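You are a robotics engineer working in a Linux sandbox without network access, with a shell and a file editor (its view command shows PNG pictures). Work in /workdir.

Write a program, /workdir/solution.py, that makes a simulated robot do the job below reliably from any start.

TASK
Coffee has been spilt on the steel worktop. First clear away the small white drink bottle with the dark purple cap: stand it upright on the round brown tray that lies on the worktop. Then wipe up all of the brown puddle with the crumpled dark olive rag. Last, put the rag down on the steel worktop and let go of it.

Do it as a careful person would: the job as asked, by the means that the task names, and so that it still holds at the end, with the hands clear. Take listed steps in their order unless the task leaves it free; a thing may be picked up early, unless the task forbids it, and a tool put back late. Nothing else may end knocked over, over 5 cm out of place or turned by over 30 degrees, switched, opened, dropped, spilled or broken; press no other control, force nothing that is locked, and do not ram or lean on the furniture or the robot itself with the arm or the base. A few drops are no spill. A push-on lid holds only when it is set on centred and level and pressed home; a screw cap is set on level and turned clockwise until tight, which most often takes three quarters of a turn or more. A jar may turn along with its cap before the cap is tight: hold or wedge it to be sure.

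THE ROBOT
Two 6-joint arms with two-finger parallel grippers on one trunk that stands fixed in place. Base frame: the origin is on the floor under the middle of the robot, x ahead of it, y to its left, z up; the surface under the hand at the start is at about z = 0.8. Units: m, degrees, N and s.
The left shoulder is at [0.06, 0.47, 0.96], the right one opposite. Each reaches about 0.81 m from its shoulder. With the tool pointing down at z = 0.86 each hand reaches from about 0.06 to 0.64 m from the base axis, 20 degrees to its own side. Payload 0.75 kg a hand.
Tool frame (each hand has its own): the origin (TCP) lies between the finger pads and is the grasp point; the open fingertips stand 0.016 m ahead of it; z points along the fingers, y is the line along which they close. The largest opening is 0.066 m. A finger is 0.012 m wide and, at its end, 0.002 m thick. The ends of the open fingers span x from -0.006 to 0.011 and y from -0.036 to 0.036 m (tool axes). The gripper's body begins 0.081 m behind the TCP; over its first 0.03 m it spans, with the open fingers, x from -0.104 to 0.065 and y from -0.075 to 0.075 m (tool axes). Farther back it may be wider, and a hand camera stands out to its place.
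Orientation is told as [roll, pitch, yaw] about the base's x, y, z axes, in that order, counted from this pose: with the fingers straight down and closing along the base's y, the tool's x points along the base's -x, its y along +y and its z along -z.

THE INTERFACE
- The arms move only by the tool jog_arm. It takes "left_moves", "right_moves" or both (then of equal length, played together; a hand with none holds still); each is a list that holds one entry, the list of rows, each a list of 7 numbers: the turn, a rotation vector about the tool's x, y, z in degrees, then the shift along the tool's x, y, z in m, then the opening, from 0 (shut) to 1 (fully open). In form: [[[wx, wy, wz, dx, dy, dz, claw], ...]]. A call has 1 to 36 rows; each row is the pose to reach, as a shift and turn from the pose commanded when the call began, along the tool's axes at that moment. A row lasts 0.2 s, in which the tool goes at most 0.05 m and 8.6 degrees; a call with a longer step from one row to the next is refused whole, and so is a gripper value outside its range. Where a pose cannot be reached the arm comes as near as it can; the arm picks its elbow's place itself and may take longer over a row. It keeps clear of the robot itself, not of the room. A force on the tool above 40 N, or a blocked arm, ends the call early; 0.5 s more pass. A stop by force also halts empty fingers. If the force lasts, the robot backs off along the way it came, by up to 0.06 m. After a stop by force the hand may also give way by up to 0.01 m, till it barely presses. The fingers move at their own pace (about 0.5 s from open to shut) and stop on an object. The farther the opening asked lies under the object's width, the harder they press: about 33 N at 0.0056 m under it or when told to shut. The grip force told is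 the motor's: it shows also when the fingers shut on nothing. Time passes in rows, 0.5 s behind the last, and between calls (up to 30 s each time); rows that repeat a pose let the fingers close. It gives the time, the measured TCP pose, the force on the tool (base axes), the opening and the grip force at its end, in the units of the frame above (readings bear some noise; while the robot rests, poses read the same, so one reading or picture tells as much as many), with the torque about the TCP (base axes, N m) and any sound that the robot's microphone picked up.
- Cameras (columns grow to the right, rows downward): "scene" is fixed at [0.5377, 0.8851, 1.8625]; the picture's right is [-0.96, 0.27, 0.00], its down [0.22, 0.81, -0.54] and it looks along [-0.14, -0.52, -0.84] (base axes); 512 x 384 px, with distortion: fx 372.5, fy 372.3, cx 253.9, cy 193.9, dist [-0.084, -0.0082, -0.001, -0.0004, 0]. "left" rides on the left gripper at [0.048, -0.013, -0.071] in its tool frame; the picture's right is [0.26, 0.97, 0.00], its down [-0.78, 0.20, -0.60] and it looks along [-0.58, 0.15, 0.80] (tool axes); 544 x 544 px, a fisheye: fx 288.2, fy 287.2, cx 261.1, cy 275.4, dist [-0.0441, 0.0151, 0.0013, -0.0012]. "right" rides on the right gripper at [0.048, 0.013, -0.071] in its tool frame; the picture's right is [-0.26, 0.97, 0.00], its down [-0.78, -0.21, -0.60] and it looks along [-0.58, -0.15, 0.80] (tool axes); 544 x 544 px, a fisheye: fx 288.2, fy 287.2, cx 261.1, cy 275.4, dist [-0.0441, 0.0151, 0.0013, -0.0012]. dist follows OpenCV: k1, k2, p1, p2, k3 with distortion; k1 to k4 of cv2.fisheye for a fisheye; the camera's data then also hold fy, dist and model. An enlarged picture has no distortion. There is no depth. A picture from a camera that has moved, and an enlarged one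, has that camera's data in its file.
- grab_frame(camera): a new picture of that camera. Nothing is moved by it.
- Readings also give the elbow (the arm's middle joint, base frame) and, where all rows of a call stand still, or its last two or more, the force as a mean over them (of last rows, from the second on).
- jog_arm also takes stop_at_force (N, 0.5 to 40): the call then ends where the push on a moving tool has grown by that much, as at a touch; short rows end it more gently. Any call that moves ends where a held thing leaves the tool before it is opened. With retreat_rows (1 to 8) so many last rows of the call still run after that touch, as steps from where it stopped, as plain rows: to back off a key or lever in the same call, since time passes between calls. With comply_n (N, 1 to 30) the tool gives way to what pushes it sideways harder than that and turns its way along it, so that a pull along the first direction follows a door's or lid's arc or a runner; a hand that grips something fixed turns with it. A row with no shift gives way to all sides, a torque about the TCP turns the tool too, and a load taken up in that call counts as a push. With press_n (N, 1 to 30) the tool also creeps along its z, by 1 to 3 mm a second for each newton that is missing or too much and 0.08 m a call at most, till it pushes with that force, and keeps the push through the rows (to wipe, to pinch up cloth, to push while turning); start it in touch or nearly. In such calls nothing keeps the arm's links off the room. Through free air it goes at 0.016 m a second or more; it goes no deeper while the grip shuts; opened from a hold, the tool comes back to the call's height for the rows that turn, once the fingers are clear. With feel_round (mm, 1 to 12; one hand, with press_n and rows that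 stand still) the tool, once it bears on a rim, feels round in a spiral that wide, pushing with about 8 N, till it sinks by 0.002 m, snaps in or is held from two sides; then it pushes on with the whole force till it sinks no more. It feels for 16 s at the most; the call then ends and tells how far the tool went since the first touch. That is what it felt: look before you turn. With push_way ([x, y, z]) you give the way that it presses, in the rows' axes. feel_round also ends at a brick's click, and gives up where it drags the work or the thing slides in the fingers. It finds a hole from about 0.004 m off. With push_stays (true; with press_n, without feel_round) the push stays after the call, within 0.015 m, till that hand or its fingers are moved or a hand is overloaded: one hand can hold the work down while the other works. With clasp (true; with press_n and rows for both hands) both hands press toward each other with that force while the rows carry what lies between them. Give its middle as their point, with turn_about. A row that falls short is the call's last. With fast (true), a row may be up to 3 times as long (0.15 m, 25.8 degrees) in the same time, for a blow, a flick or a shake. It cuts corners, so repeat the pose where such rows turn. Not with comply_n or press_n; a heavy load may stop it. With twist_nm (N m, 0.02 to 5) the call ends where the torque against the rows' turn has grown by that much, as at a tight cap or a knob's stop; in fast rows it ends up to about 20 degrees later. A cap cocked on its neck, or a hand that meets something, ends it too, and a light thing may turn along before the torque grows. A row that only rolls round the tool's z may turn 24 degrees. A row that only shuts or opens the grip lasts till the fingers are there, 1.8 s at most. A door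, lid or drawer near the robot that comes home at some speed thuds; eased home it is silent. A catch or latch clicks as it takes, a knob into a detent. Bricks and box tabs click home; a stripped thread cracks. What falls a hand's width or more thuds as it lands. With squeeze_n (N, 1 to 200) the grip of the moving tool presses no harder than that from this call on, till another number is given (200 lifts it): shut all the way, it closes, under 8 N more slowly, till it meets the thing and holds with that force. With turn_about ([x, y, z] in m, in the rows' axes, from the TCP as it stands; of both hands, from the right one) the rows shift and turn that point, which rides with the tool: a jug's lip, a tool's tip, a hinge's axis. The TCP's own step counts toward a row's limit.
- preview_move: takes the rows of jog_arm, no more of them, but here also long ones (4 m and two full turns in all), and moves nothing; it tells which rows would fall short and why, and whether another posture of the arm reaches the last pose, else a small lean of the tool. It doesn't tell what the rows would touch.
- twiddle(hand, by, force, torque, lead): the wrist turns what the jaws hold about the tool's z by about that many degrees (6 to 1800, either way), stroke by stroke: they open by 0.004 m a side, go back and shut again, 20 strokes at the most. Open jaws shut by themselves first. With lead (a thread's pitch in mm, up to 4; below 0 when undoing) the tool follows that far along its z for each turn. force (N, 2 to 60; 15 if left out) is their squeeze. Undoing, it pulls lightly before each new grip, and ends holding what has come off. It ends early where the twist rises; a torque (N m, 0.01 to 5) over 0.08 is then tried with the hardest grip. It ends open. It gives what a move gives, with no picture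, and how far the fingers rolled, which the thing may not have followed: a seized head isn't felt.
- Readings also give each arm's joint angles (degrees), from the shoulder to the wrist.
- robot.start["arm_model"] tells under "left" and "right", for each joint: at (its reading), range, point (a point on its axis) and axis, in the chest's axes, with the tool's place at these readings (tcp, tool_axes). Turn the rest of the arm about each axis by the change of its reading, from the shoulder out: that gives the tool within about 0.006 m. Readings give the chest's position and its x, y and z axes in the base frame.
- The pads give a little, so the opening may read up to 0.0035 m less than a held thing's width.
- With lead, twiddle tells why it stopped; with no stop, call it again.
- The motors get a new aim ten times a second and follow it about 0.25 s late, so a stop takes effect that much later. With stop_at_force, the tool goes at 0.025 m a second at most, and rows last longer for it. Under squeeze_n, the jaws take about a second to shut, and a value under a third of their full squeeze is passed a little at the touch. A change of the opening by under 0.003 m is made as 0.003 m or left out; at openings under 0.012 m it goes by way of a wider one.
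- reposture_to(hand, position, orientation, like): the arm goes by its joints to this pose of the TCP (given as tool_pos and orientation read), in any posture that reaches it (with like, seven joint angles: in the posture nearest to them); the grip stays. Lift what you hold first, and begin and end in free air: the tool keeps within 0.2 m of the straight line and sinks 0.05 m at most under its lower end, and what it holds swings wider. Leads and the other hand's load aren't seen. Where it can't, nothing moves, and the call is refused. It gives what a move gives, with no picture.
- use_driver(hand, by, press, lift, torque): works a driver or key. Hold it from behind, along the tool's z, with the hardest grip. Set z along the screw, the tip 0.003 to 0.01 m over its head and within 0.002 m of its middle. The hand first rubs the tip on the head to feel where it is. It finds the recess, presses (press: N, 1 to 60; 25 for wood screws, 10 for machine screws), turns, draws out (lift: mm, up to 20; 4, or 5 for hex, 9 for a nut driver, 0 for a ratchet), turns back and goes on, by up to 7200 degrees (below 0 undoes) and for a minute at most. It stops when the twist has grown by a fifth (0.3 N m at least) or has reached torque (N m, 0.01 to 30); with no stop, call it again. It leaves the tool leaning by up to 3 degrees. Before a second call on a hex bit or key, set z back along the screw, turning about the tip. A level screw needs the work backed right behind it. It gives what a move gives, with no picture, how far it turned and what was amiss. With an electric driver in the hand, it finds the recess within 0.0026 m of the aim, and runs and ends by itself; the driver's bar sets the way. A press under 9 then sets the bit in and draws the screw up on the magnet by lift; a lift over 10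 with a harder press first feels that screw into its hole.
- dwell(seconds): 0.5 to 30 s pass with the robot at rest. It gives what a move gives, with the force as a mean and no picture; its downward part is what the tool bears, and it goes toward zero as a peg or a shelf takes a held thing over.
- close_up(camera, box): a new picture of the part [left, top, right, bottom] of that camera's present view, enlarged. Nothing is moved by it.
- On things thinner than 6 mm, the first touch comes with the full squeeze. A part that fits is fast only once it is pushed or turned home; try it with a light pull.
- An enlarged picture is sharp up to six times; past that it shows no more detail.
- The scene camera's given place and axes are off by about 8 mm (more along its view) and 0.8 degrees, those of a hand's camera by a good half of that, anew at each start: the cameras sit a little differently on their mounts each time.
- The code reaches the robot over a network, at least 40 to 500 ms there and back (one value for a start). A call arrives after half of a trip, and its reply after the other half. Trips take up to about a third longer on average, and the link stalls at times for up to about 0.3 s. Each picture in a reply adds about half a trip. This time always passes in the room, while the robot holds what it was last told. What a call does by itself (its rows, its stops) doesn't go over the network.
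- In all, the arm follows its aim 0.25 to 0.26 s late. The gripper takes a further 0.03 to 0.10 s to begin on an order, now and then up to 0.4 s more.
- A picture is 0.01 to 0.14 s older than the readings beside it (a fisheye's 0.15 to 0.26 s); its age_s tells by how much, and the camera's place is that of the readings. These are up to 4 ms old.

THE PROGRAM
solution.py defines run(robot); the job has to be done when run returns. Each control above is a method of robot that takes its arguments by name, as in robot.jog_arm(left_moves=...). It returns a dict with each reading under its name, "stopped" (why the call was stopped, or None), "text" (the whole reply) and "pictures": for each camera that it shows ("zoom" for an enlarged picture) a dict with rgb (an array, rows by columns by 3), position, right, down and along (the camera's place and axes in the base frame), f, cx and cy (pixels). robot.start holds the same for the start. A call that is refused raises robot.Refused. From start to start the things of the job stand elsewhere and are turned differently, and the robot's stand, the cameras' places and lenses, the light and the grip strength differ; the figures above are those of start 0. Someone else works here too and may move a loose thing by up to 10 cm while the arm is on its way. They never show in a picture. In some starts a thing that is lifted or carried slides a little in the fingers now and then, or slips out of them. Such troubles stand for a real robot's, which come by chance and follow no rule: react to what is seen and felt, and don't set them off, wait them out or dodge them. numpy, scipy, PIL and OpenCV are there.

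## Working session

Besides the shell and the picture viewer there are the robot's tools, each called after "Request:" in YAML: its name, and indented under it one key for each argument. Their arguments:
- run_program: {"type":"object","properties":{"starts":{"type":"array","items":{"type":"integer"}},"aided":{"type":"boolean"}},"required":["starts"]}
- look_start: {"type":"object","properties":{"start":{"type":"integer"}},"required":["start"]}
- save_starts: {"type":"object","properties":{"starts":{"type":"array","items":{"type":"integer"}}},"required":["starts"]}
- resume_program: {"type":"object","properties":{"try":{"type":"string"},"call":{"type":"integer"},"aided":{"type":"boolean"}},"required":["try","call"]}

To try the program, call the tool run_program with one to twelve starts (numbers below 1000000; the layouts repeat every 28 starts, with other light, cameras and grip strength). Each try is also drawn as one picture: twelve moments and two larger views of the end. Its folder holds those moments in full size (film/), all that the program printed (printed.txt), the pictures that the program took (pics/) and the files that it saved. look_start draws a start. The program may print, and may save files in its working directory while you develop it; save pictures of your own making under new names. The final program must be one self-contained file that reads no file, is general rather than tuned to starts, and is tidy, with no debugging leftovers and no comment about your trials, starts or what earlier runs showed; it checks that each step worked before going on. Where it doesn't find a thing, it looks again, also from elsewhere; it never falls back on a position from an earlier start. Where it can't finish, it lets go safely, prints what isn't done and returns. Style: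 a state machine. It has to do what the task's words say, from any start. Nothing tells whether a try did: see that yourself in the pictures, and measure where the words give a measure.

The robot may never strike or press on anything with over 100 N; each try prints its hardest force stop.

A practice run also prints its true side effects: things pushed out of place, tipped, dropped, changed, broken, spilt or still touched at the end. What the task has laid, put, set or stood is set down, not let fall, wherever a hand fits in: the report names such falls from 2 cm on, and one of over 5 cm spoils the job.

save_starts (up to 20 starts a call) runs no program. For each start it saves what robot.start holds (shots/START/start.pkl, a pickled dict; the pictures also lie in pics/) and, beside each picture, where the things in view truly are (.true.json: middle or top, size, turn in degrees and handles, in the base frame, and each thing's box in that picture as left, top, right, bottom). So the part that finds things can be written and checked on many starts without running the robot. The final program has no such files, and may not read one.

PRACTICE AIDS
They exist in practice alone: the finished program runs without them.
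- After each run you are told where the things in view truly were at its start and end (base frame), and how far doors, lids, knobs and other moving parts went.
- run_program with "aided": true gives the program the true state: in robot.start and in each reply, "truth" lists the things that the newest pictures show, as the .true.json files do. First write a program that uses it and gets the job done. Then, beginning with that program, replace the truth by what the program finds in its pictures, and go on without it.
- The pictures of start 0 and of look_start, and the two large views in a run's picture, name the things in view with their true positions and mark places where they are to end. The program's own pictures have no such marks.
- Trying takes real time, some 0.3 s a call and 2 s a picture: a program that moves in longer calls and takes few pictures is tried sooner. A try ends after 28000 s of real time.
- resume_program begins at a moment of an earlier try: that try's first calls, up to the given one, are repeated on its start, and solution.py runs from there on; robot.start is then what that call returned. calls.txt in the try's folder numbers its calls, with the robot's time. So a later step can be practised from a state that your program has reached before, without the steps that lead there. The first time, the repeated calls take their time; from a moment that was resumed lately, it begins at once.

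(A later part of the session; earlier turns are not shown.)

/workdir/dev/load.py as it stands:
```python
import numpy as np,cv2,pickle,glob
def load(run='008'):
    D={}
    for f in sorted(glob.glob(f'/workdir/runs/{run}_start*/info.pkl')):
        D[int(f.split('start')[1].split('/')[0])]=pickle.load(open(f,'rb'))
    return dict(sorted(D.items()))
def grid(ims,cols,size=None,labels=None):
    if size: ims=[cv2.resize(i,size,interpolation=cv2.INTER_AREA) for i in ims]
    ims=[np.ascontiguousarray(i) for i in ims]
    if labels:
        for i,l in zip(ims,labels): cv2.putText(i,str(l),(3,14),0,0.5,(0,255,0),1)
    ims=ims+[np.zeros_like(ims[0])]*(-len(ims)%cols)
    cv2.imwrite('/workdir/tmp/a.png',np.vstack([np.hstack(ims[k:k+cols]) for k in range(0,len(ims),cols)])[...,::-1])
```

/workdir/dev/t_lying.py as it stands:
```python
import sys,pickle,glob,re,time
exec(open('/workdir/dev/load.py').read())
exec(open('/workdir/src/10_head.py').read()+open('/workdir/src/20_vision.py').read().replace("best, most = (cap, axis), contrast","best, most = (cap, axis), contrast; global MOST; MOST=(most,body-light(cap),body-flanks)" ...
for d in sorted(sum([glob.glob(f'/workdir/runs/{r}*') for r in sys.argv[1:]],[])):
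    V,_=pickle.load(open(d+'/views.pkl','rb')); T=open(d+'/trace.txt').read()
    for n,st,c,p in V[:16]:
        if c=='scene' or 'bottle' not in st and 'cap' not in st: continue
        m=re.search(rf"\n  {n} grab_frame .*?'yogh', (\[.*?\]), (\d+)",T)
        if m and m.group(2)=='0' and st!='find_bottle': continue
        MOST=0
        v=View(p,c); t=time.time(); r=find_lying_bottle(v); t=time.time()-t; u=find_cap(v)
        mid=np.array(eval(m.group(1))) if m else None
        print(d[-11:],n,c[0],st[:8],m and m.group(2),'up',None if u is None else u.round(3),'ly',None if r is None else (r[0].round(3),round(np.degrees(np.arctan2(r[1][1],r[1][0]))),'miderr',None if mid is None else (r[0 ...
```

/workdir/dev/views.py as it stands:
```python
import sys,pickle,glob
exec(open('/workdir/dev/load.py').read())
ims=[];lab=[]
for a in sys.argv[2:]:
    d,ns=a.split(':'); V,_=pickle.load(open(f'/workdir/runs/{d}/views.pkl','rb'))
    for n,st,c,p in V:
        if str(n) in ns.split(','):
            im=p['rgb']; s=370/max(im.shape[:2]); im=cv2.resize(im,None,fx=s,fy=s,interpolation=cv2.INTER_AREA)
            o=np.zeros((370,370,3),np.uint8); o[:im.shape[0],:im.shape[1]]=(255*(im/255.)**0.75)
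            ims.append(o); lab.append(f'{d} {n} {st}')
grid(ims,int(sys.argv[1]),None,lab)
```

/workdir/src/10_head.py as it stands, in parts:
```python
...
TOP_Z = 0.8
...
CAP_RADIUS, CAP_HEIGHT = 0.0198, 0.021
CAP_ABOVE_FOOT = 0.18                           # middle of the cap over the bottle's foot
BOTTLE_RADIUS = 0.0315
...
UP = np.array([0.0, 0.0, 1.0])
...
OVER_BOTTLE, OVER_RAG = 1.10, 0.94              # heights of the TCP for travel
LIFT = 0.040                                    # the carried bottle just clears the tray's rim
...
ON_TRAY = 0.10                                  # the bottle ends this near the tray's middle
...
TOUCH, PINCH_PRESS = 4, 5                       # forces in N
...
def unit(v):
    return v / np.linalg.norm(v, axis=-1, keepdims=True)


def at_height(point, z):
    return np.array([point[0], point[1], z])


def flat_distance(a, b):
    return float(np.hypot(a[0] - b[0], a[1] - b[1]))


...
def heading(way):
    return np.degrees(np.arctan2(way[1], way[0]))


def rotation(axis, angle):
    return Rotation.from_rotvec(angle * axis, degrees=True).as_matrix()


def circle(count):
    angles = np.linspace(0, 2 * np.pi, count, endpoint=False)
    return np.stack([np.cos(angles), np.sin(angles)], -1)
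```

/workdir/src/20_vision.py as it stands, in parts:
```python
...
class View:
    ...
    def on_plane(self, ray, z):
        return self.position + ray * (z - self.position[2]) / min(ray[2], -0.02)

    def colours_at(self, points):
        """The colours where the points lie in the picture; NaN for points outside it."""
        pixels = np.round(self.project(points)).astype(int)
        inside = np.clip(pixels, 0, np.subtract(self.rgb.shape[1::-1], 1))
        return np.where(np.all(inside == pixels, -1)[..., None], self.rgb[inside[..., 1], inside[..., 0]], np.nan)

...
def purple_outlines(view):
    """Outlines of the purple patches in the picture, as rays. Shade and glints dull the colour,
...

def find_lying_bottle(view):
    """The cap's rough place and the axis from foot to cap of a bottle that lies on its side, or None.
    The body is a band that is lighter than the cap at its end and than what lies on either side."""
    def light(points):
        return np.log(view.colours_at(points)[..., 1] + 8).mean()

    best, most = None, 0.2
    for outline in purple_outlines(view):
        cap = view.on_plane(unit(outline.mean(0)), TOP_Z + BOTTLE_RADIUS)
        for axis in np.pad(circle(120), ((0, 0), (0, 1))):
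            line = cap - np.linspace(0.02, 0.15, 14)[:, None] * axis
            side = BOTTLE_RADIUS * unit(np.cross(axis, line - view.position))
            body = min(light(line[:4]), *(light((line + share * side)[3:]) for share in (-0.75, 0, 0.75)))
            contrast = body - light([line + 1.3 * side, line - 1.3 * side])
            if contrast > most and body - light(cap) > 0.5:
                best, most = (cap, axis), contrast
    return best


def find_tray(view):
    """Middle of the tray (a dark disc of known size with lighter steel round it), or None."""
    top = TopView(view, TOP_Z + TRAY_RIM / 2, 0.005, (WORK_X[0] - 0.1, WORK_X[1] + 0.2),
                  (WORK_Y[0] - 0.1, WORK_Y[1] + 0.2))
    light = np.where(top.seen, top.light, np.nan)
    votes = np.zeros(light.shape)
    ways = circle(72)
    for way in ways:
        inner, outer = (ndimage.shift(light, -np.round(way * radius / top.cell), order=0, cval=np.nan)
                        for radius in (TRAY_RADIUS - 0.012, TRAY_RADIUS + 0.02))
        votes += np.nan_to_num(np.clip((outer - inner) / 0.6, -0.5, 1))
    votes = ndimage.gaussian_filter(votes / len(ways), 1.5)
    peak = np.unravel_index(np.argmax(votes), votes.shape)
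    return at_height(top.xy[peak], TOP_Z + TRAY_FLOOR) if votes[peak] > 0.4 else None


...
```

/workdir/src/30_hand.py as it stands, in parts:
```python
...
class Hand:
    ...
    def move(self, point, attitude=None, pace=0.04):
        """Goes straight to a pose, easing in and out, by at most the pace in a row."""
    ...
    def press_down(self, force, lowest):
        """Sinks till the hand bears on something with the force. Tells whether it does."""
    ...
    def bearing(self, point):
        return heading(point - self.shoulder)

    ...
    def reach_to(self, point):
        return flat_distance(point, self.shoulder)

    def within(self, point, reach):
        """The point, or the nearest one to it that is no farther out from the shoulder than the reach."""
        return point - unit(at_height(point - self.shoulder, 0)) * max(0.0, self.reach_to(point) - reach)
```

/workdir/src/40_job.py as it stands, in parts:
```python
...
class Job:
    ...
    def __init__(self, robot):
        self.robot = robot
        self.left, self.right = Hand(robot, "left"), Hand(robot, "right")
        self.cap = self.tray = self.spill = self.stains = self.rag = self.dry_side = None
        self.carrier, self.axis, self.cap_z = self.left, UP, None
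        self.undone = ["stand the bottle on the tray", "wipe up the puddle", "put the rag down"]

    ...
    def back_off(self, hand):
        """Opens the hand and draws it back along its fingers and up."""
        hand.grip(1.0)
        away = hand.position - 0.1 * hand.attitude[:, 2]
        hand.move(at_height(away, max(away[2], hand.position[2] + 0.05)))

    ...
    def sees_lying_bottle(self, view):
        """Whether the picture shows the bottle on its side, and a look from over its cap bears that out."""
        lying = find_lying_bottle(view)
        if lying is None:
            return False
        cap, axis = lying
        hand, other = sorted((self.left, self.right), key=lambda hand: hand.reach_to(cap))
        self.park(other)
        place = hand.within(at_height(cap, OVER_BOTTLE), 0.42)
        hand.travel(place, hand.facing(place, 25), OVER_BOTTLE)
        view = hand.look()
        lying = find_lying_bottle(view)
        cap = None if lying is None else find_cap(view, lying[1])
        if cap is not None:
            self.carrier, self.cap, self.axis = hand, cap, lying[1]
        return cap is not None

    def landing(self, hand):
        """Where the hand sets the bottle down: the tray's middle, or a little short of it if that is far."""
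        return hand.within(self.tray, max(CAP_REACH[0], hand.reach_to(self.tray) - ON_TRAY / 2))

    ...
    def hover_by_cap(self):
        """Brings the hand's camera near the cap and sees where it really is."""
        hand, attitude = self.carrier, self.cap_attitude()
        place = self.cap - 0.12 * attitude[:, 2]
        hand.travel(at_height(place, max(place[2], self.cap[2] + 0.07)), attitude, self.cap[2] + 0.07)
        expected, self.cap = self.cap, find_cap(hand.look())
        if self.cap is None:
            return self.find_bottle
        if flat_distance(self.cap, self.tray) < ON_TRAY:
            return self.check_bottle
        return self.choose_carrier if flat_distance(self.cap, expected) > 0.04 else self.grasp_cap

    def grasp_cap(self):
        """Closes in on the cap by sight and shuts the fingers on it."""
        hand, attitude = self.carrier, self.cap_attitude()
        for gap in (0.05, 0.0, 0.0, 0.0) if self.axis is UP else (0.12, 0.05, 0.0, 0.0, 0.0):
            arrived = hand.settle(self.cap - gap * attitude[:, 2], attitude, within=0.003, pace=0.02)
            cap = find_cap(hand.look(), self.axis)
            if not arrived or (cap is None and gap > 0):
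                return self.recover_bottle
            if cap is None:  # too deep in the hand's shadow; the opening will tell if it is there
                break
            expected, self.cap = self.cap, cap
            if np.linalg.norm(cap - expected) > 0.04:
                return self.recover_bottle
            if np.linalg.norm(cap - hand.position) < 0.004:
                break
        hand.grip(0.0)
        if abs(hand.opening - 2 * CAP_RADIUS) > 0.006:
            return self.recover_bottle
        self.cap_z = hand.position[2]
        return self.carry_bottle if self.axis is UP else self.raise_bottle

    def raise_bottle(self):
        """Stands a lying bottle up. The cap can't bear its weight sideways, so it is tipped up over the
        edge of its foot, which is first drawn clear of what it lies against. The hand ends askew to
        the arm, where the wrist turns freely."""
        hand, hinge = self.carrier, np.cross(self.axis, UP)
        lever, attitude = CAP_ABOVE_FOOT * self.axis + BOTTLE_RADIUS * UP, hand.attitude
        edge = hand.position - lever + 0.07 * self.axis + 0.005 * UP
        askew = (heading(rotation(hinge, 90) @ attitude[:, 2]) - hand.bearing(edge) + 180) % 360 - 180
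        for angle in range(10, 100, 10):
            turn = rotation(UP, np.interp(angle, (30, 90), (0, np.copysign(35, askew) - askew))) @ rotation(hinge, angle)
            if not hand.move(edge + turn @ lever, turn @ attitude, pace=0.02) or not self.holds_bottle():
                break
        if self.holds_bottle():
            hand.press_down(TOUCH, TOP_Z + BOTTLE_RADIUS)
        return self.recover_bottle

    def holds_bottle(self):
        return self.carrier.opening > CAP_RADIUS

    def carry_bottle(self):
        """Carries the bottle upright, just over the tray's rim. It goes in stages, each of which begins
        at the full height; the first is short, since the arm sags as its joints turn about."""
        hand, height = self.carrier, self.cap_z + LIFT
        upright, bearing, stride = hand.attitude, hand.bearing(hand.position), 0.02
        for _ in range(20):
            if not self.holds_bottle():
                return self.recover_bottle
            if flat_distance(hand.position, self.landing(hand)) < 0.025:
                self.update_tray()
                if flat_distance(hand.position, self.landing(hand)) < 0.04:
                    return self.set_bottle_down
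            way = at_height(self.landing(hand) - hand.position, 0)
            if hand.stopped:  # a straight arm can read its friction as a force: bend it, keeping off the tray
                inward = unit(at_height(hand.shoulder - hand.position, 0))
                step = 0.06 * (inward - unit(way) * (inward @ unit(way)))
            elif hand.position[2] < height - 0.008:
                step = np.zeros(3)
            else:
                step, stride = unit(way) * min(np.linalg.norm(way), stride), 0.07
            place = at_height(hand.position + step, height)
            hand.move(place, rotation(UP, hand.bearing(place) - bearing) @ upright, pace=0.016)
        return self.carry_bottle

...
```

```bash
cd /workdir; for s in 62 67; do echo "#### $s"; awk '/== recover_bottle/{c++} c>=1&&c<=2' runs/022_start$s/trace.txt | head -75 | sed "s/, ('serv.*//; s/grab_frame {'camera': //" | cut -c1-150; done
```

```text
#### 62
== recover_bottle
  23 t37.8 l n6 d[0. 0. 0.] [0.4866, 0.0212, 1.0313] [-0.4, -50.3, -52.4] F [4.9, -6.5, -3.6] op 0.0658  
  24 t38.8 l n1 d[0. 0. 0.] [0.4866, 0.0212, 1.0316] [-0.4, -50.4, -52.3] F [4.5, -6.5, -3.6] op 0.0658  
  25 t40.6 l n5 d[-0.   0.  -0.1] [0.4392, 0.0825, 1.0992] [-0.4, -50.9, -52.4] F [11.5, -12.7, 2.3] op 0.0658  
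== find_bottle
  26 t43.0 l n8 d[ 0.089 -0.092 -0.111] [0.2786, 0.1402, 1.1031] [0.8, -25.4, -56.3] F [5.2, -8.0, 0.5] op 0.0658  
  27 'left'} [('yogh', [0.505, 0.123, 0.836], 90)
     find_cap None
     find_lying_bottle [[0.506, 0.218, 0.832], [0.156, 0.988, 0.0]]
  28 t46.4 l n9 d[ 0.02   0.191 -0.004] [0.423, 0.2665, 1.1044] [-0.9, -25.7, -29.4] F [-11.9, 4.4, -8.0] op 0.0658  
  29 'left'} [('yogh', [0.505, 0.123, 0.836], 90)
     find_lying_bottle None
     find_tray [0.5   0.19  0.805]
  30 'scene'} [('yogh', [0.505, 0.123, 0.836], 90)
     find_cap None
     find_tray [0.53  0.18  0.805]
  31 t50.8 l n11 d[ 0.212  0.101 -0.099] [0.2768, 0.4683, 1.1002] [-0.6, 0.3, 0.0] F [10.3, -2.3, 5.9] op 0.0658  
  32 t54.0 r n12 d[-0.009  0.27   0.003] [0.2765, -0.2047, 1.1] [-0.5, -24.3, 50.8] F [-6.9, -9.7, -7.3] op 0.066  
  33 'right'} [('yogh', [0.505, 0.123, 0.836], 90)
     find_cap None
     find_lying_bottle [[0.503, 0.178, 0.832], [0.156, 0.988, 0.0]]
  34 t58.3 r n12 d[ 0.191 -0.163 -0.085] [0.269, -0.4646, 1.0974] [1.0, -0.4, 0.1] F [-7.6, 0.9, -9.8] op 0.066  
  35 t61.3 l n11 d[-0.134 -0.229  0.002] [0.4043, 0.2439, 1.0989] [0.5, -24.3, -33.0] F [-9.6, 7.7, -5.2] op 0.0658  
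  36 'left'} [('yogh', [0.505, 0.123, 0.836], 90)
     find_lying_bottle [[0.522, 0.206, 0.832], [0.156, 0.988, 0.0]]
     find_cap [0.5231 0.2041 0.8279]
== grasp_cap
  37 t70.3 l n36 d[-0.001  0.054  0.18 ] [0.501, 0.2446, 0.9404] [-18.9, 19.0, 73.7] F [0.1, -0.9, 5.0] op 0.0658  
  38 t71.5 l n2 d[-0.005  0.006  0.001] [0.4968, 0.2504, 0.9313] [-17.6, 19.2, 75.2] F [-0.4, -1.1, 1.3] op 0.0658  
  39 t72.7 l n2 d[ 0.002 -0.002 -0.004] [0.495, 0.2511, 0.9315] [-16.8, 19.2, 75.5] F [-9.6, 2.6, -4.4] op 0.0658  
  40 t73.9 l n2 d[ 0.002 -0.003 -0.003] [0.4971, 0.2514, 0.9323] [-17.3, 19.1, 75.4] F [-0.8, 0.2, -2.3] op 0.0658  
  41 t75.0 l n2 d[ 0.003 -0.001 -0.003] [0.4973, 0.2504, 0.9326] [-17.5, 18.8, 75.3] F [1.4, -0.2, -3.2] op 0.0658  
  42 t76.2 l n2 d[ 0.002 -0.001 -0.003] [0.4972, 0.2488, 0.9337] [-17.8, 19.3, 74.8] F [3.9, -1.7, -5.3] op 0.0658  
  43 'left'} [('yogh', [0.505, 0.123, 0.836], 90)
     find_cap [0.53   0.2055 0.8325]
  44 t78.8 l n6 d[-0.002 -0.008  0.064] [0.5206, 0.225, 0.8934] [-19.6, 19.3, 74.6] F [-7.7, 3.8, 1.5] op 0.0658  
  45 t80.2 l n3 d[-0.005  0.006  0.014] [0.5215, 0.2235, 0.8778] [-18.4, 19.0, 74.8] F [-14.9, 6.3, -0.3] op 0.0658  
  46 'left'} [('yogh', [0.505, 0.123, 0.836], 90)
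     find_cap [0.5302 0.2072 0.8335]
  47 t82.5 l n5 d[-0.002  0.003  0.048] [0.528, 0.2082, 0.8325] [-17.5, 19.1, 75.2] F [-12.5, 6.1, 4.4] op 0.0658  
  48 'left'} [('yogh', [0.505, 0.123, 0.836], 90)
     find_cap [0.5312 0.2104 0.8321]
  49 t85.2 l n6 d[0. 0. 0.] [0.529, 0.2074, 0.8327] [-17.7, 19.1, 74.9] F [-11.2, 4.6, 3.6] op 0.0358  
  50 t86.2 l n1 d[0. 0. 0.] [0.5291, 0.2073, 0.8327] [-17.8, 19.0, 74.8] F [-12.3, 6.1, 2.4] op 0.0355  
== raise_bottle
  51 t88.4 l n7 d[-0.046 -0.01  -0.053] [0.5337, 0.2657, 0.8474] [-14.0, 9.2, 75.7] F [-0.2, 0.1, -9.8] op 0.0355  
  52 t90.2 l n5 d[ 0.017 -0.017 -0.045] [0.5378, 0.2598, 0.8935] [-15.6, -1.4, 74.7] F [1.0, 0.5, -10.8] op 0.0355  
  53 t92.0 l n5 d[ 0.022 -0.01  -0.029] [0.5331, 0.2343, 0.9398] [-16.4, -10.6, 75.4] F [-13.5, 8.8, -6.0] op 0.0355  
  54 t94.2 l n7 d[ 0.018 -0.027 -0.002] [0.5565, 0.2119, 0.9566] [-14.7, -20.4, 64.4] F [-17.0, 13.6, -2.4] op 0.0355  
  55 t96.6 l n8 d[ 0.026 -0.023 -0.013] [0.5616, 0.179, 0.9699] [-13.3, -31.3, 52.3] F [-14.5, 16.2, 0.5] op 0.0355  
  56 t98.8 l n7 d[ 0.023 -0.021 -0.019] [0.5553, 0.1435, 0.9793] [-10.2, -40.9, 38.1] F [1.7, 0.8, 7.9] op 0.0355  
  57 t101.0 l n7 d[ 0.018 -0.014 -0.023] [0.5402, 0.1173, 0.9838] [-7.2, -50.9, 24.3] F [11.6, -12.4, 11.1] op 0.0355  
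  58 t103.2 l n7 d[ 0.017 -0.009 -0.028] [0.5119, 0.0986, 0.9848] [-3.9, -60.5, 11.0] F [8.6, -10.0, 7.0] op 0.0355  
  59 t105.3 l n7 d[ 0.014 -0.003 -0.028] [0.4796, 0.089, 0.9883] [-2.1, -70.2, -2.5] F [8.5, -10.6, 4.1] op 0.0355  
  60 t108.9 l n14 d[0. 0. 0.] [0.4788, 0.0884, 0.9884] [-3.1, -70.7, -1.9] F [5.2, -6.2, 7.6] op 0.0355  
  61 t112.5 l n14 d[0. 0. 0.] [0.4785, 0.0883, 0.9884] [-3.5, -70.7, -1.5] F [4.6, -5.0, 7.9] op 0.0353  
== recover_bottle
  62 t114.7 l n6 d[0. 0. 0.] [0.4761, 0.0888, 0.9834] [-4.8, -69.9, -0.1] F [0.4, -1.1, 5.3] op 0.066  
  63 t115.7 l n1 d[0. 0. 0.] [0.476, 0.0888, 0.983] [-4.7, -69.9, -0.2] F [0.9, -0.4, 4.9] op 0.066  
  64 t117.5 l n5 d[-0.015 -0.    -0.105] [0.3841, 0.0931, 1.0183] [-1.6, -69.0, -3.3] F [7.3, -13.3, -3.3] op 0.066  
== find_bottle
  65 t119.3 l n5 d[-0.076 -0.001 -0.029] [0.3807, 0.0977, 1.0962] [0.3, -68.8, -5.0] F [1.4, -1.1, -8.0] op 0.066  
  66 t122.9 l n14 d[ 0.034  0.034 -0.098] [0.2789, 0.1403, 1.1061] [-0.2, -25.7, -56.1] F [-2.8, 2.9, -8.1] op 0.066  
  67 'left'} [('yogh', [0.501, 0.091, 0.898], 0)
     find_cap None
     find_lying_bottle [[0.686, 0.059, 0.832], [0.988, -0.156, 0.0]]
  68 t126.0 l n8 d[0.01  0.165 0.001] [0.4097, 0.2399, 1.1056] [-0.7, -25.9, -33.4] F [-11.5, 6.9, -9.2] op 0.066  
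  69 'left'} [('yogh', [0.501, 0.091, 0.898], 0)
     find_lying_bottle [[0.494, 0.121, 0.832], [-0.5, 0.866, 0.0]]
     find_cap None
     find_tray [0.495 0.195 0.805]
  70 'scene'} [('yogh', [0.501, 0.091, 0.898], 0)
     find_cap [0.5009 0.0894 0.9812]
     find_tray [0.53  0.18  0.805]
== choose_carrier
#### 67
== recover_bottle
  21 t32.0 l n6 d[0. 0. 0.] [0.4291, 0.0454, 1.0314] [-0.8, -42.0, -53.0] F [6.0, -6.5, -3.3] op 0.0657  
  22 t32.8 l n1 d[0. 0. 0.] [0.4291, 0.0455, 1.0317] [-0.8, -42.0, -53.0] F [4.3, -5.7, -2.6] op 0.0657  
  23 t34.5 l n5 d[ 0.  -0.  -0.1] [0.3904, 0.0993, 1.1113] [-0.8, -42.8, -53.0] F [11.3, -12.8, 4.0] op 0.0657  
== find_bottle
  24 t36.4 l n6 d[ 0.08  -0.064 -0.058] [0.2787, 0.1409, 1.1014] [0.3, -25.4, -56.5] F [8.9, -11.5, 4.6] op 0.0657  
  25 'left'} [('yogh', [0.272, -0.028, 0.831], 90)
     find_cap None
     find_lying_bottle [[0.238, -0.126, 0.832], [-0.358, -0.934, 0.0]]
  26 t40.6 l n14 d[ 0.253  0.175 -0.118] [0.267, 0.4724, 1.1001] [-1.3, -0.4, -0.1] F [-8.2, -1.3, -9.5] op 0.0657  
  27 t44.1 r n14 d[ 0.034  0.343 -0.001] [0.2364, -0.1318, 1.0968] [-0.7, -23.9, 62.6] F [-5.7, -9.6, -7.7] op 0.0661  
  28 'right'} [('yogh', [0.272, -0.028, 0.831], 90)
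     find_lying_bottle [[0.287, -0.053, 0.832], [0.669, 0.743, 0.0]]
     find_cap None
     find_tray [0.485 0.225 0.805]
  29 'scene'} [('yogh', [0.272, -0.028, 0.831], 90)
     find_cap None
     find_tray [0.49  0.235 0.805]
  30 t46.7 r n5 d[ 0.036 -0.07  -0.018] [0.2802, -0.1938, 1.0974] [0.2, -24.7, 51.1] F [6.7, 11.5, 5.9] op 0.0661  
  31 'right'} [('yogh', [0.272, -0.028, 0.831], 90)
     find_cap None
     find_lying_bottle [[0.258, -0.137, 0.832], [-0.358, -0.934, 0.0]]
  32 t48.9 r n4 d[-0.029  0.052  0.01 ] [0.2542, -0.1432, 1.1013] [0.0, -25.4, 59.1] F [-4.6, -10.6, -6.9] op 0.0661  
  33 'right'} [('yogh', [0.272, -0.028, 0.831], 90)
     find_lying_bottle [[0.261, -0.134, 0.832], [-0.358, -0.934, 0.0]]
     find_cap [ 0.2607 -0.1336  0.8246]
== grasp_cap
  34 t57.4 r n36 d[ 0.097 -0.002  0.135] [0.2451, -0.1631, 0.9434] [3.7, 20.6, -109.2] F [0.9, 1.8, 6.1] op 0.0661  
  35 t58.5 r n2 d[-0.01  -0.003  0.003] [0.2396, -0.1703, 0.9328] [3.2, 19.3, -110.4] F [4.5, 5.4, 4.2] op 0.0661  
  36 t59.6 r n2 d[ 0.002  0.001 -0.004] [0.2396, -0.1703, 0.9326] [3.4, 19.3, -109.8] F [3.2, 8.4, -2.3] op 0.0661  
  37 t60.6 r n2 d[ 0.002  0.001 -0.004] [0.2395, -0.1703, 0.9354] [3.4, 19.7, -109.7] F [3.4, 6.1, -4.9] op 0.0661  
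  38 'right'} [('yogh', [0.272, -0.028, 0.831], 90)
     find_cap [ 0.2496 -0.1186  0.8177]
  39 t63.0 r n7 d[ 0.009 -0.016  0.078] [0.2417, -0.1343, 0.8727] [3.3, 20.9, -109.9] F [-3.9, -9.1, 2.5] op 0.0661  
  40 t64.1 r n2 d[-0.003 -0.001  0.008] [0.2411, -0.1331, 0.8649] [3.5, 20.3, -109.9] F [-3.4, -9.1, 2.9] op 0.0661  
  41 'right'} [('yogh', [0.272, -0.028, 0.831], 90)
     find_cap [ 0.2441 -0.1139  0.8197]
  42 t66.1 r n5 d[ 0.002 -0.007  0.049] [0.245, -0.1161, 0.8179] [3.2, 19.9, -110.0] F [-3.7, -10.7, 4.4] op 0.0661  
  43 'right'} [('yogh', [0.272, -0.028, 0.831], 90)
     find_cap [ 0.241  -0.1127  0.8192]
  44 t67.6 r n2 d[ 0.002 -0.005 -0.001] [0.2426, -0.1125, 0.8194] [3.1, 19.8, -109.6] F [-4.8, -12.4, 1.6] op 0.0661  
  45 'right'} [('yogh', [0.272, -0.028, 0.831], 90)
     find_cap [ 0.241  -0.1138  0.8179]
  46 t70.0 r n6 d[0. 0. 0.] [0.242, -0.1117, 0.8194] [3.2, 19.8, -109.6] F [-1.3, -5.8, 3.3] op 0.0353  
  47 t70.9 r n1 d[0. 0. 0.] [0.2419, -0.1116, 0.8194] [3.2, 19.8, -109.6] F [-1.1, -5.9, 3.1] op 0.0353  
== raise_bottle
  48 t73.0 r n7 d[-0.046  0.002 -0.055] [0.2176, -0.1676, 0.8476] [2.8, 8.8, -109.6] F [5.1, 11.4, -9.2] op 0.0353  
  49 t74.6 r n5 d[ 0.018  0.005 -0.034] [0.2242, -0.1605, 0.8901] [2.8, 0.6, -109.9] F [-5.4, -12.8, -4.0] op 0.0353  
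  50 t76.5 r n6 d[ 0.022  0.    -0.02 ] [0.2332, -0.1379, 0.9134] [2.8, -9.6, -110.0] F [-5.2, -13.5, -2.3] op 0.0353  
  51 t79.4 r n11 d[ 0.025  0.046 -0.022] [0.2814, -0.124, 0.9321] [2.3, -20.0, -86.6] F [-8.7, -14.9, -2.6] op 0.0353  
  52 t82.3 r n11 d[ 0.021  0.041 -0.026] [0.3206, -0.0917, 0.9492] [1.5, -30.2, -63.7] F [-9.2, -19.2, -4.1] op 0.035  
  53 t85.2 r n11 d[ 0.021  0.025 -0.029] [0.3284, -0.0526, 0.9661] [1.7, -40.5, -40.7] F [-5.6, -17.8, -0.1] op 0.035  
  54 t88.1 r n11 d[ 0.022  0.015 -0.027] [0.3158, -0.0171, 0.9686] [1.6, -50.7, -18.1] F [6.3, 21.7, 5.7] op 0.035  
  55 t91.0 r n11 d[ 0.017 -0.002 -0.032] [0.2845, -0.0086, 0.9821] [3.4, -60.5, 3.5] F [5.6, 18.8, 5.2] op 0.0353  
  56 t93.9 r n11 d[ 0.024 -0.011 -0.024] [0.2468, -0.0184, 0.9887] [3.9, -70.7, 26.8] F [2.1, 14.6, 12.0] op 0.0353  
  57 t97.3 r n14 d[0. 0. 0.] [0.2465, -0.0187, 0.9888] [3.8, -70.5, 26.9] F [1.3, 10.3, 9.0] op 0.0353  
  58 t100.8 r n14 d[0. 0. 0.] [0.2463, -0.0191, 0.9889] [3.5, -70.4, 27.2] F [0.1, 8.7, 9.5] op 0.0353  
== recover_bottle
  59 t102.9 r n6 d[0. 0. 0.] [0.2461, -0.0229, 0.9795] [-2.7, -69.0, 33.0] F [-0.8, 2.3, 4.3] op 0.0661  
  60 t103.7 r n1 d[0. 0. 0.] [0.2461, -0.023, 0.9792] [-2.8, -68.9, 33.1] F [0.2, 2.0, 4.7] op 0.0661  
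  61 t105.4 r n5 d[-0.013 -0.    -0.105] [0.1661, -0.0679, 1.0178] [-6.0, -68.3, 36.0] F [-1.1, 14.5, -1.2] op 0.0661  
== find_bottle
  62 t107.1 r n5 d[-0.076 -0.003 -0.03 ] [0.1656, -0.0725, 1.0963] [-8.5, -68.0, 38.4] F [1.8, 0.3, -8.8] op 0.0661  
  63 t111.1 r n17 d[ 0.058 -0.395 -0.097] [0.2687, -0.469, 1.0955] [2.6, 0.6, 0.2] F [-8.1, 1.3, -10.2] op 0.0661  
  64 t114.6 l n14 d[-0.014 -0.332  0.008] [0.2807, 0.1441, 1.0959] [0.4, -23.9, -55.8] F [-6.3, 10.5, -6.6] op 0.0657  
  65 'left'} [('yogh', [0.208, -0.042, 0.893], 0)
     find_cap [ 0.2079 -0.0419  0.9826]
     find_tray [0.485 0.225 0.805]
  66 'scene'} [('yogh', [0.208, -0.042, 0.893], 0)
     find_tray [0.49  0.235 0.805]
== choose_carrier
== hover_by_cap
  67 t117.5 l n7 d[-0.028 -0.141  0.035] [0.1856, 0.0301, 1.0809] [0.4, -40.9, -74.2] F [1.7, 0.6, 6.7] op 0.0657  
  68 'left'} [('yogh', [0.208, -0.042, 0.893], 0)
     find_cap [ 0.2079 -0.0454  0.9802]
```

```bash
cd /workdir; python3 dev/t_lying.py 022 | sed 's/array//g' | grep -v " 0 up \[.*ly None" | cut -c1-190; python3 dev/views.py 4 022_start62:29,36,67,69 022_start67:28,33,43,65
```

```text
Traceback (most recent call last):
  File "/workdir/dev/t_lying.py", line 11, in <module>
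    v=View(p,c); t=time.time(); r=find_lying_bottle(v); t=time.time()-t; u=find_cap(v)
                                  ~~~~~~~~~~~~~~~~~^^^
  File "<string>", line 306, in find_lying_bottle
NameError: name 'flanks' is not defined
```

View /workdir/tmp/a.png

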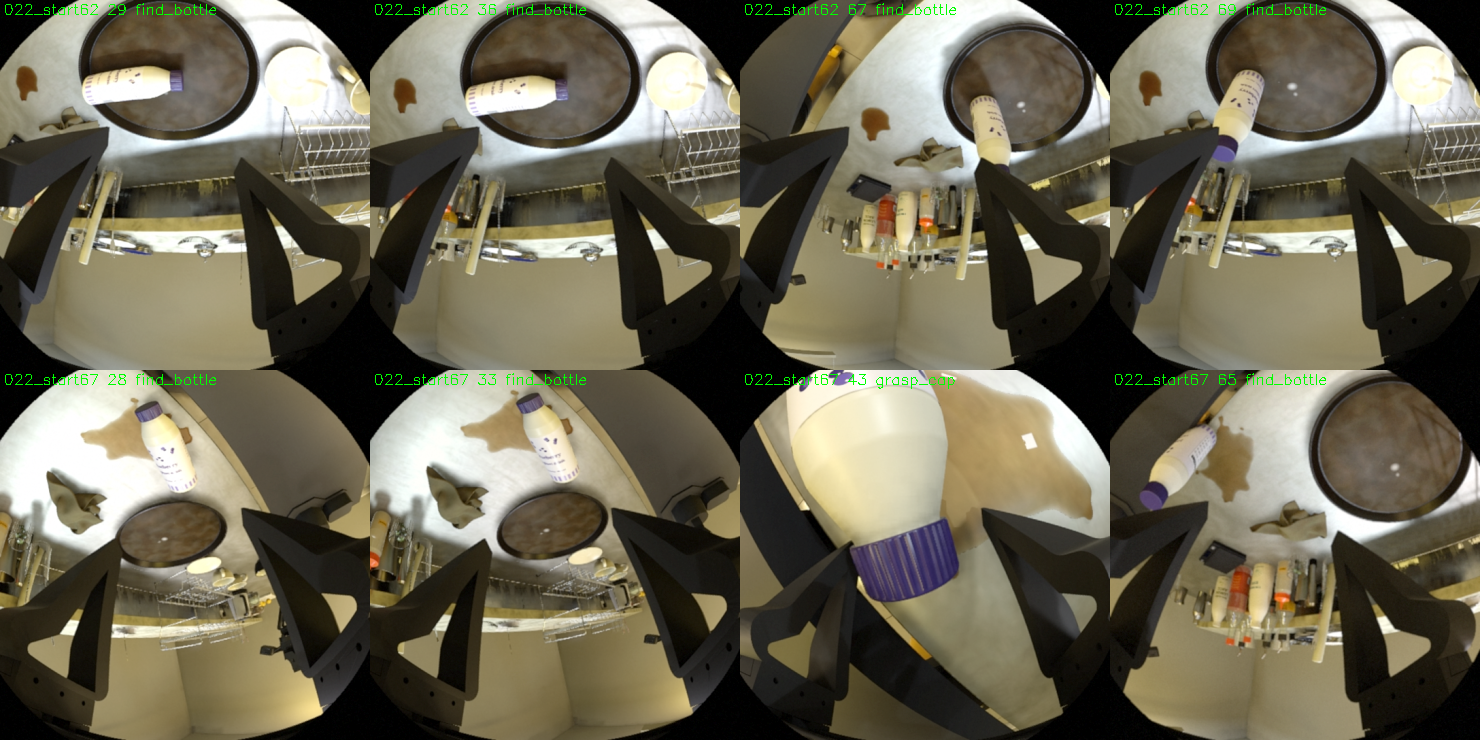

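```bash
cd /workdir; python3 - <<'E'
s=open('src/20_vision.py').read()
old=s[s.index('def find_lying_bottle(view'):s.index('def find_tray(view):')]
new='''def find_lying_bottle(view):
    """The cap's rough place and the axis from foot to cap of a bottle that lies on its side, or None.
    The body is a band that is lighter than the cap at its end and than what lies on either side."""
    def light(points):
        return np.log(view.colours_at(points)[..., 1] + 8).mean()

    best, most = None, 0.0
    for outline in purple_outlines(view):
        sight = unit(outline.mean(0))
        cap = view.on_plane(sight, TOP_Z + BOTTLE_RADIUS)
        radius = np.linalg.norm(outline - sight, axis=1).max() * np.linalg.norm(cap - view.position)
        if not 0.7 < radius / CAP_RADIUS < 1.8:
            continue
        cap_light = light(view.position + outline + sight)
        for axis in np.pad(circle(120), ((0, 0), (0, 1))):
            line = cap - np.linspace(0.02, 0.15, 14)[:, None] * axis
            side = BOTTLE_RADIUS * unit(np.cross(axis, line - view.position))
            body = min(light(line[:4]), *(light((line + share * side)[3:]) for share in (-0.75, 0, 0.75)))
            contrasts = body - cap_light, body - light([line + 1.3 * side, line - 1.3 * side])
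            if min(contrasts) > 0.2 and np.prod(contrasts) > most:
                best, most = (cap, axis), np.prod(contrasts)
    return best


'''
s=s.replace(old,new)
open('src/20_vision.py','w').write(s)

s=open('src/40_job.py').read()
s=s.replace("place = hand.within(at_height(cap, OVER_BOTTLE), 0.42)","place = hand.within(at_height(cap, OVER_BOTTLE), min(hand.reach_to(cap) - 0.1, 0.45))")
old=s[s.index('    def raise_bottle(self):'):s.index('    def holds_bottle(self')]
new='''    def raise_bottle(self):
        """Stands a lying bottle up. The grip can't hold it level, so it is tipped up over the edge of
        its foot, which is first drawn clear of what it lies against, till it hangs from its cap.
        The hand ends askew to the arm, where the wrist turns freely."""
        hand, hinge = self.carrier, np.cross(self.axis, UP)
        lever, attitude = CAP_ABOVE_FOOT * self.axis + BOTTLE_RADIUS * UP, hand.attitude
        stand = hand.position - lever + 0.05 * self.axis
        askew = (heading(rotation(hinge, 90) @ attitude[:, 2]) - hand.bearing(stand) + 180) % 360 - 180
        for angle in range(10, 100, 10):
            tip = rotation(hinge, angle)
            swing = rotation(UP, np.interp(angle, (40, 90), (0, np.copysign(35, askew) - askew)))
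            place = stand + swing @ (BOTTLE_RADIUS * self.axis + tip @ lever) + 0.03 * UP * angle / 90
            if not hand.move(place, swing @ tip @ attitude, pace=0.02) or not self.holds_bottle():
                break
        if self.holds_bottle():
            hand.press_down(TOUCH, TOP_Z + BOTTLE_RADIUS)
        return self.recover_bottle

'''
s=s.replace(old,new)
s=s.replace("if flat_distance(self.cap, self.tray) < ON_TRAY:\n            return self.check_bottle","if self.set_down and flat_distance(self.cap, self.tray) < ON_TRAY:\n            return self.check_bottle")
s=s.replace("self.carrier, self.axis, self.cap_z = self.left, UP, None","self.carrier, self.axis, self.cap_z, self.set_down = self.left, UP, None, False")
s=s.replace("        self.cap_z = hand.position[2]\n","        self.cap_z, self.set_down = hand.position[2], False\n")
s=s.replace('''            return self.carry_bottle
        self.back_off(hand)
        return self.check_bottle''','''            return self.carry_bottle
        self.set_down = True
        self.back_off(hand)
        return self.check_bottle''')
s=s.replace("            if flat_distance(hand.position, self.landing(hand)) < 0.025:","            if flat_distance(hand.position, self.landing(hand)) < 0.025 and hand.position[2] > self.cap_z + LIFT / 2:")
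open('src/40_job.py','w').write(s)
E
sed -i 's/\.replace("best, most = (cap, axis), contrast".*$/.replace("best, most = (cap, axis), np.prod(contrasts)","best, most = (cap, axis), np.prod(contrasts); global MOST; MOST=(*contrasts,radius\/CAP_RADIUS)"))/; s/V\[:16\]/V[:22]/' dev/t_lying.py;  python3 dev/t_lying.py 020 022 | sed 's/array//g; s/find_bot//; s/ up None//; s/.miderr., //' | grep -v " 0 up \[.*ly None" | grep -v grasp_ca | cut -c1-150
```

```text
020_start62 31 l  90 ly (([0.563, 0.237, 0.832]), 78, ([-0.023,  0.017, -0.004]), True) [1.06 1.76 1.24] 0.2s
020_start62 35 r  90 ly (([0.567, 0.196, 0.832]), 78, ([-0.019, -0.025, -0.004]), False) [1.03 1.53 0.98] 0.2s
020_start62 39 l  90 ly (([0.567, 0.234, 0.832]), 81, ([-0.014,  0.013, -0.004]), True) [0.99 1.42 1.25] 0.2s
020_start62 42 l  90 ly None 0 0.2s
020_start64 26 l  90 ly (([0.555, 0.232, 0.832]), 75, ([ 0.04 ,  0.006, -0.004]), True) [1.23 1.51 1.76] 0.3s
020_start64 30 r  90 ly (([0.565, 0.288, 0.832]), 72, ([ 0.045,  0.063, -0.004]), False) [0.88 1.41 1.05] 0.2s
020_start64 34 l  90 ly (([0.549, 0.229, 0.832]), 72, ([ 0.029,  0.004, -0.004]), True) [0.96 1.52 1.16] 0.2s
020_start64 37 l  90 ly None 0 0.3s
020_start65 24 l  90 ly (([0.495, 0.241, 0.832]), 75, ([-0.007,  0.01 , -0.004]), True) [1.1  1.74 1.12] 0.2s
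020_start65 28 r  90 ly (([0.567, 0.3  , 0.832]), 63, ([ 0.049,  0.075, -0.004]), False) [1.31 1.57 1.07] 0.2s
020_start65 32 l  90 ly (([0.481, 0.241, 0.832]), 78, ([-0.016,  0.009, -0.004]), True) [1.1  1.67 1.49] 0.2s
020_start65 35 l  90 ly None 0 0.2s
020_start66 5 l  0 up [ 0.404 -0.069  0.97 ] ly (([ 0.39 , -0.024,  0.832]), -30, ([-0.099,  0.102, -0.062]), False) [0.5  0.85 0.77] 0.1s
020_start66 31 l  90 ly (([0.496, 0.204, 0.832]), 78, ([-0.004,  0.007, -0.004]), True) [0.91 1.62 1.24] 0.2s
020_start66 35 r  90 ly (([0.52 , 0.207, 0.832]), 78, ([ 0.02 ,  0.01 , -0.004]), False) [1.1  1.38 1.  ] 0.2s
020_start66 39 l  90 ly (([0.485, 0.204, 0.832]), 78, ([-0.015,  0.007, -0.004]), True) [0.96 1.5  1.25] 0.2s
020_start66 42 l  90 ly None 0 0.2s
020_start67 25 l  90 ly (([ 0.347, -0.166,  0.832]), -108, ([-0.006, -0.021,  0.001]), False) [1.35 0.79 1.08] 0.3s
020_start67 29 r hover_by 90 ly None 0 0.0s
020_start67 33 l  90 ly (([ 0.346, -0.166,  0.832]), -108, ([-0.007, -0.021,  0.001]), False) [1.35 0.84 1.04] 0.3s
020_start67 37 r hover_by 90 ly None 0 0.0s
020_start67 41 l  90 ly (([ 0.347, -0.167,  0.832]), -108, ([-0.006, -0.022,  0.001]), False) [1.37 0.84 1.04] 0.2s
020_start67 45 r hover_by 90 ly None 0 0.0s
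020_start67 49 l  90 ly (([ 0.347, -0.166,  0.832]), -108, ([-0.006, -0.021,  0.001]), False) [1.32 0.82 1.01] 0.3s
020_start67 53 r hover_by 90 ly None 0 0.0s
020_start67 57 l  90 ly (([ 0.347, -0.166,  0.832]), -108, ([-0.007, -0.021,  0.001]), False) [1.36 0.81 1.04] 0.3s
020_start67 61 r hover_by 90 ly None 0 0.0s
020_start67 65 l  90 ly (([ 0.347, -0.166,  0.832]), -108, ([-0.006, -0.022,  0.001]), False) [1.34 0.83 1.04] 0.3s
020_start68 24 l  90 ly (([0.566, 0.244, 0.832]), 78, ([ 0.027, -0.007, -0.004]), True) [0.98 1.67 1.15] 0.2s
020_start68 28 r  90 ly (([0.568, 0.286, 0.832]), 69, ([ 0.016,  0.038, -0.004]), False) [1.11 1.47 0.84] 0.3s
020_start68 32 l  90 ly (([0.572, 0.24 , 0.832]), 78, ([ 0.033, -0.011, -0.004]), True) [0.89 1.61 1.13] 0.3s
020_start68 35 l  90 ly (([ 0.462, -0.439,  0.832]), -159, ([ 0.022, -0.574, -0.004]), False) [1.06 0.24 0.73] 0.2s
020_start69 5 l  0 up [ 0.439 -0.03   0.982] ly (([ 0.468, -0.461,  0.832]), -159, ([ 0.094, -0.418, -0.062]), False) [0.85 0.2  0.91] 0.1s
020_start69 25 l  90 ly (([0.544, 0.257, 0.832]), 75, ([-0.008, -0.017, -0.004]), True) [1.08 1.63 1.19] 0.2s
020_start69 29 r  90 up [0.472 0.161 0.938] ly (([0.608, 0.381, 0.832]), 69, ([ 0.047,  0.11 , -0.004]), True) [1.03 1.33 1.07] 0.2s
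020_start69 33 l hover_by 90 ly (([0.558, 0.268, 0.832]), 75, ([ 0.005, -0.006, -0.004]), True) [1.15 1.75 1.19] 0.2s
020_start69 36 l  90 ly (([0.544, 0.258, 0.832]), 75, ([-0.009, -0.016, -0.004]), True) [1.08 1.59 1.26] 0.2s
020_start69 40 r  90 ly (([0.61 , 0.384, 0.832]), 69, ([ 0.049,  0.113, -0.004]), False) [1.   1.35 1.02] 0.2s
020_start69 44 l  90 ly (([0.545, 0.248, 0.832]), 78, ([-0.003, -0.027, -0.004]), True) [1.08 1.57 1.24] 0.2s
020_start69 47 l  90 ly None 0 0.3s
022_start62 27 l  90 ly (([0.499, 0.223, 0.832]), 81, ([-0.02 ,  0.014, -0.004]), True) [0.99 1.66 1.24] 0.2s
022_start62 29 l  90 ly (([0.516, 0.203, 0.832]), 81, ([-0.002, -0.006, -0.004]), True) [0.97 1.73 1.27] 0.2s
022_start62 33 r  90 ly (([0.502, 0.18 , 0.832]), 81, ([-0.017, -0.029, -0.004]), False) [0.98 1.6  0.92] 0.2s
022_start62 36 l  90 ly (([0.513, 0.206, 0.831]), 81, ([-0.005, -0.003, -0.005]), True) [0.92 1.75 1.17] 0.3s
022_start62 67 l  0 ly (([0.679, 0.064, 0.832]), -9, ([ 0.092, -0.014, -0.066]), False) [1.61 0.75 0.86] 0.2s
022_start62 69 l  0 up [0.499 0.093 0.985] ly (([0.486, 0.123, 0.832]), 114, ([ 0.02 , -0.047, -0.066]), False) [0.31 0.5  0.72] 0.1s
022_start64 26 l  90 ly (([ 0.328, -0.15 ,  0.832]), -126, ([0.01 , 0.01 , 0.001]), False) [1.36 0.87 1.13] 0.3s
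022_start64 29 r  90 ly (([ 0.343, -0.16 ,  0.832]), -120, ([0.017, 0.005, 0.001]), True) [1.07 0.41 1.09] 0.2s
022_start64 57 l  0 up [ 0.361 -0.079  0.978] ly (([ 0.368, -0.032,  0.832]), -174, ([ 0.091,  0.061, -0.062]), False) [0.49 0.42 0.78] 0.1s
022_start65 26 l  90 ly (([0.537, 0.209, 0.832]), 72, ([-0.013,  0.011, -0.004]), True) [0.89 1.6  1.09] 0.2s
022_start65 28 l  90 ly (([0.541, 0.196, 0.832]), 75, ([-0.005, -0.003, -0.004]), True) [1.02 1.69 1.24] 0.2s
022_start65 64 l  0 ly None 0 0.1s
022_start67 25 l  90 ly (([ 0.229, -0.128,  0.832]), -111, ([-0.012, -0.019,  0.001]), False) [1.26 0.91 1.14] 0.2s
022_start67 28 r  90 ly (([ 0.263, -0.133,  0.832]), -111, ([ 0.023, -0.024,  0.001]), True) [1.   0.31 1.13] 0.1s
022_start67 31 r  90 ly (([ 0.259, -0.137,  0.832]), -111, ([ 0.018, -0.028,  0.001]), True) [1.36 0.31 1.06] 0.2s
022_start67 33 r  90 ly (([ 0.262, -0.134,  0.832]), -111, ([ 0.021, -0.025,  0.001]), True) [1.08 0.34 1.04] 0.2s
022_start67 65 l  0 up [ 0.198 -0.045  0.983] ly (([ 0.211, -0.011,  0.832]), 75, ([-0.019, -0.053, -0.062]), False) [0.29 0.76 0.79] 0.2s
022_start69 5 l  0 up [ 0.439 -0.03   0.982] ly (([ 0.468, -0.461,  0.832]), -159, ([ 0.094, -0.418, -0.062]), False) [0.85 0.2  0.91] 0.1s
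022_start69 25 l  90 ly (([0.572, 0.267, 0.832]), 72, ([-0.008, -0.018, -0.004]), True) [0.96 1.44 1.27] 0.2s
022_start69 27 l  90 ly (([0.582, 0.26 , 0.832]), 72, ([ 0.002, -0.024, -0.004]), True) [0.69 1.36 1.12] 0.2s
022_start69 31 r  90 up [0.489 0.163 0.942] ly (([0.64 , 0.396, 0.832]), 66, ([ 0.051,  0.114, -0.004]), False) [1.01 1.13 1.08] 0.2s
022_start69 35 l hover_by 90 ly (([0.584, 0.278, 0.832]), 72, ([ 0.004, -0.006, -0.004]), True) [0.91 1.52 1.19] 0.2s
022_start69 38 l  90 ly (([0.573, 0.268, 0.832]), 72, ([-0.007, -0.017, -0.004]), True) [0.89 1.45 1.1 ] 0.3s
022_start69 40 l  90 ly (([0.581, 0.26 , 0.832]), 69, ([-0.003, -0.023, -0.004]), True) [0.7  1.42 1.1 ] 0.2s
022_start69 74 l  0 ly (([ 0.468, -0.472,  0.832]), -156, ([-0.021, -0.592, -0.066]), False) [0.86 0.24 1.03] 0.2s
022_start69 77 r  0 ly None 0 0.2s
022_start70 25 l  90 ly (([ 0.317, -0.135,  0.832]), -114, ([ 0.01 , -0.004,  0.001]), False) [1.3  0.77 1.06] 0.2s
022_start70 28 r  90 ly (([ 0.32 , -0.127,  0.832]), -114, ([0.012, 0.003, 0.001]), True) [0.95 0.28 1.14] 0.4s
022_start70 56 l  0 up [ 0.329 -0.046  0.972] ly (([0.327, 0.   , 0.832]), -168, ([ 0.094,  0.059, -0.062]), True) [0.43 0.4  0.78] 0.1s
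022_start72 5 l  0 up [ 0.464 -0.088  0.979] ly (([ 0.495, -0.474,  0.832]), -165, ([ 0.126, -0.378, -0.062]), False) [0.86 0.33 0.84] 0.1s
022_start72 25 l  90 ly (([ 0.411, -0.236,  0.832]), -117, ([ 0.002, -0.022,  0.001]), False) [1.27 0.99 1.07] 0.3s
022_start72 28 r  90 ly (([ 0.413, -0.199,  0.832]), -117, ([0.004, 0.015, 0.001]), True) [0.96 0.53 1.17] 0.4s
022_start72 31 r hover_by 90 ly None 0 0.3s
022_start72 35 l  90 ly (([ 0.411, -0.24 ,  0.832]), -117, ([ 0.002, -0.025,  0.001]), False) [1.29 0.97 1.07] 0.3s
022_start72 38 r  90 ly (([ 0.413, -0.2  ,  0.832]), -117, ([0.005, 0.015, 0.001]), True) [1.09 0.62 1.18] 0.4s
022_start72 69 l  0 up [ 0.443 -0.121  0.982] ly (([ 0.429, -0.072,  0.832]), 117, ([ 0.032, -0.042, -0.062]), False) [0.4  0.31 0.96] 0.2s
022_start72 90 l  0 up [ 0.456 -0.057  0.981] ly (([ 0.438, -0.012,  0.832]), -48, ([-0.069,  0.102, -0.062]), False) [0.7  0.81 0.78] 0.1s
```

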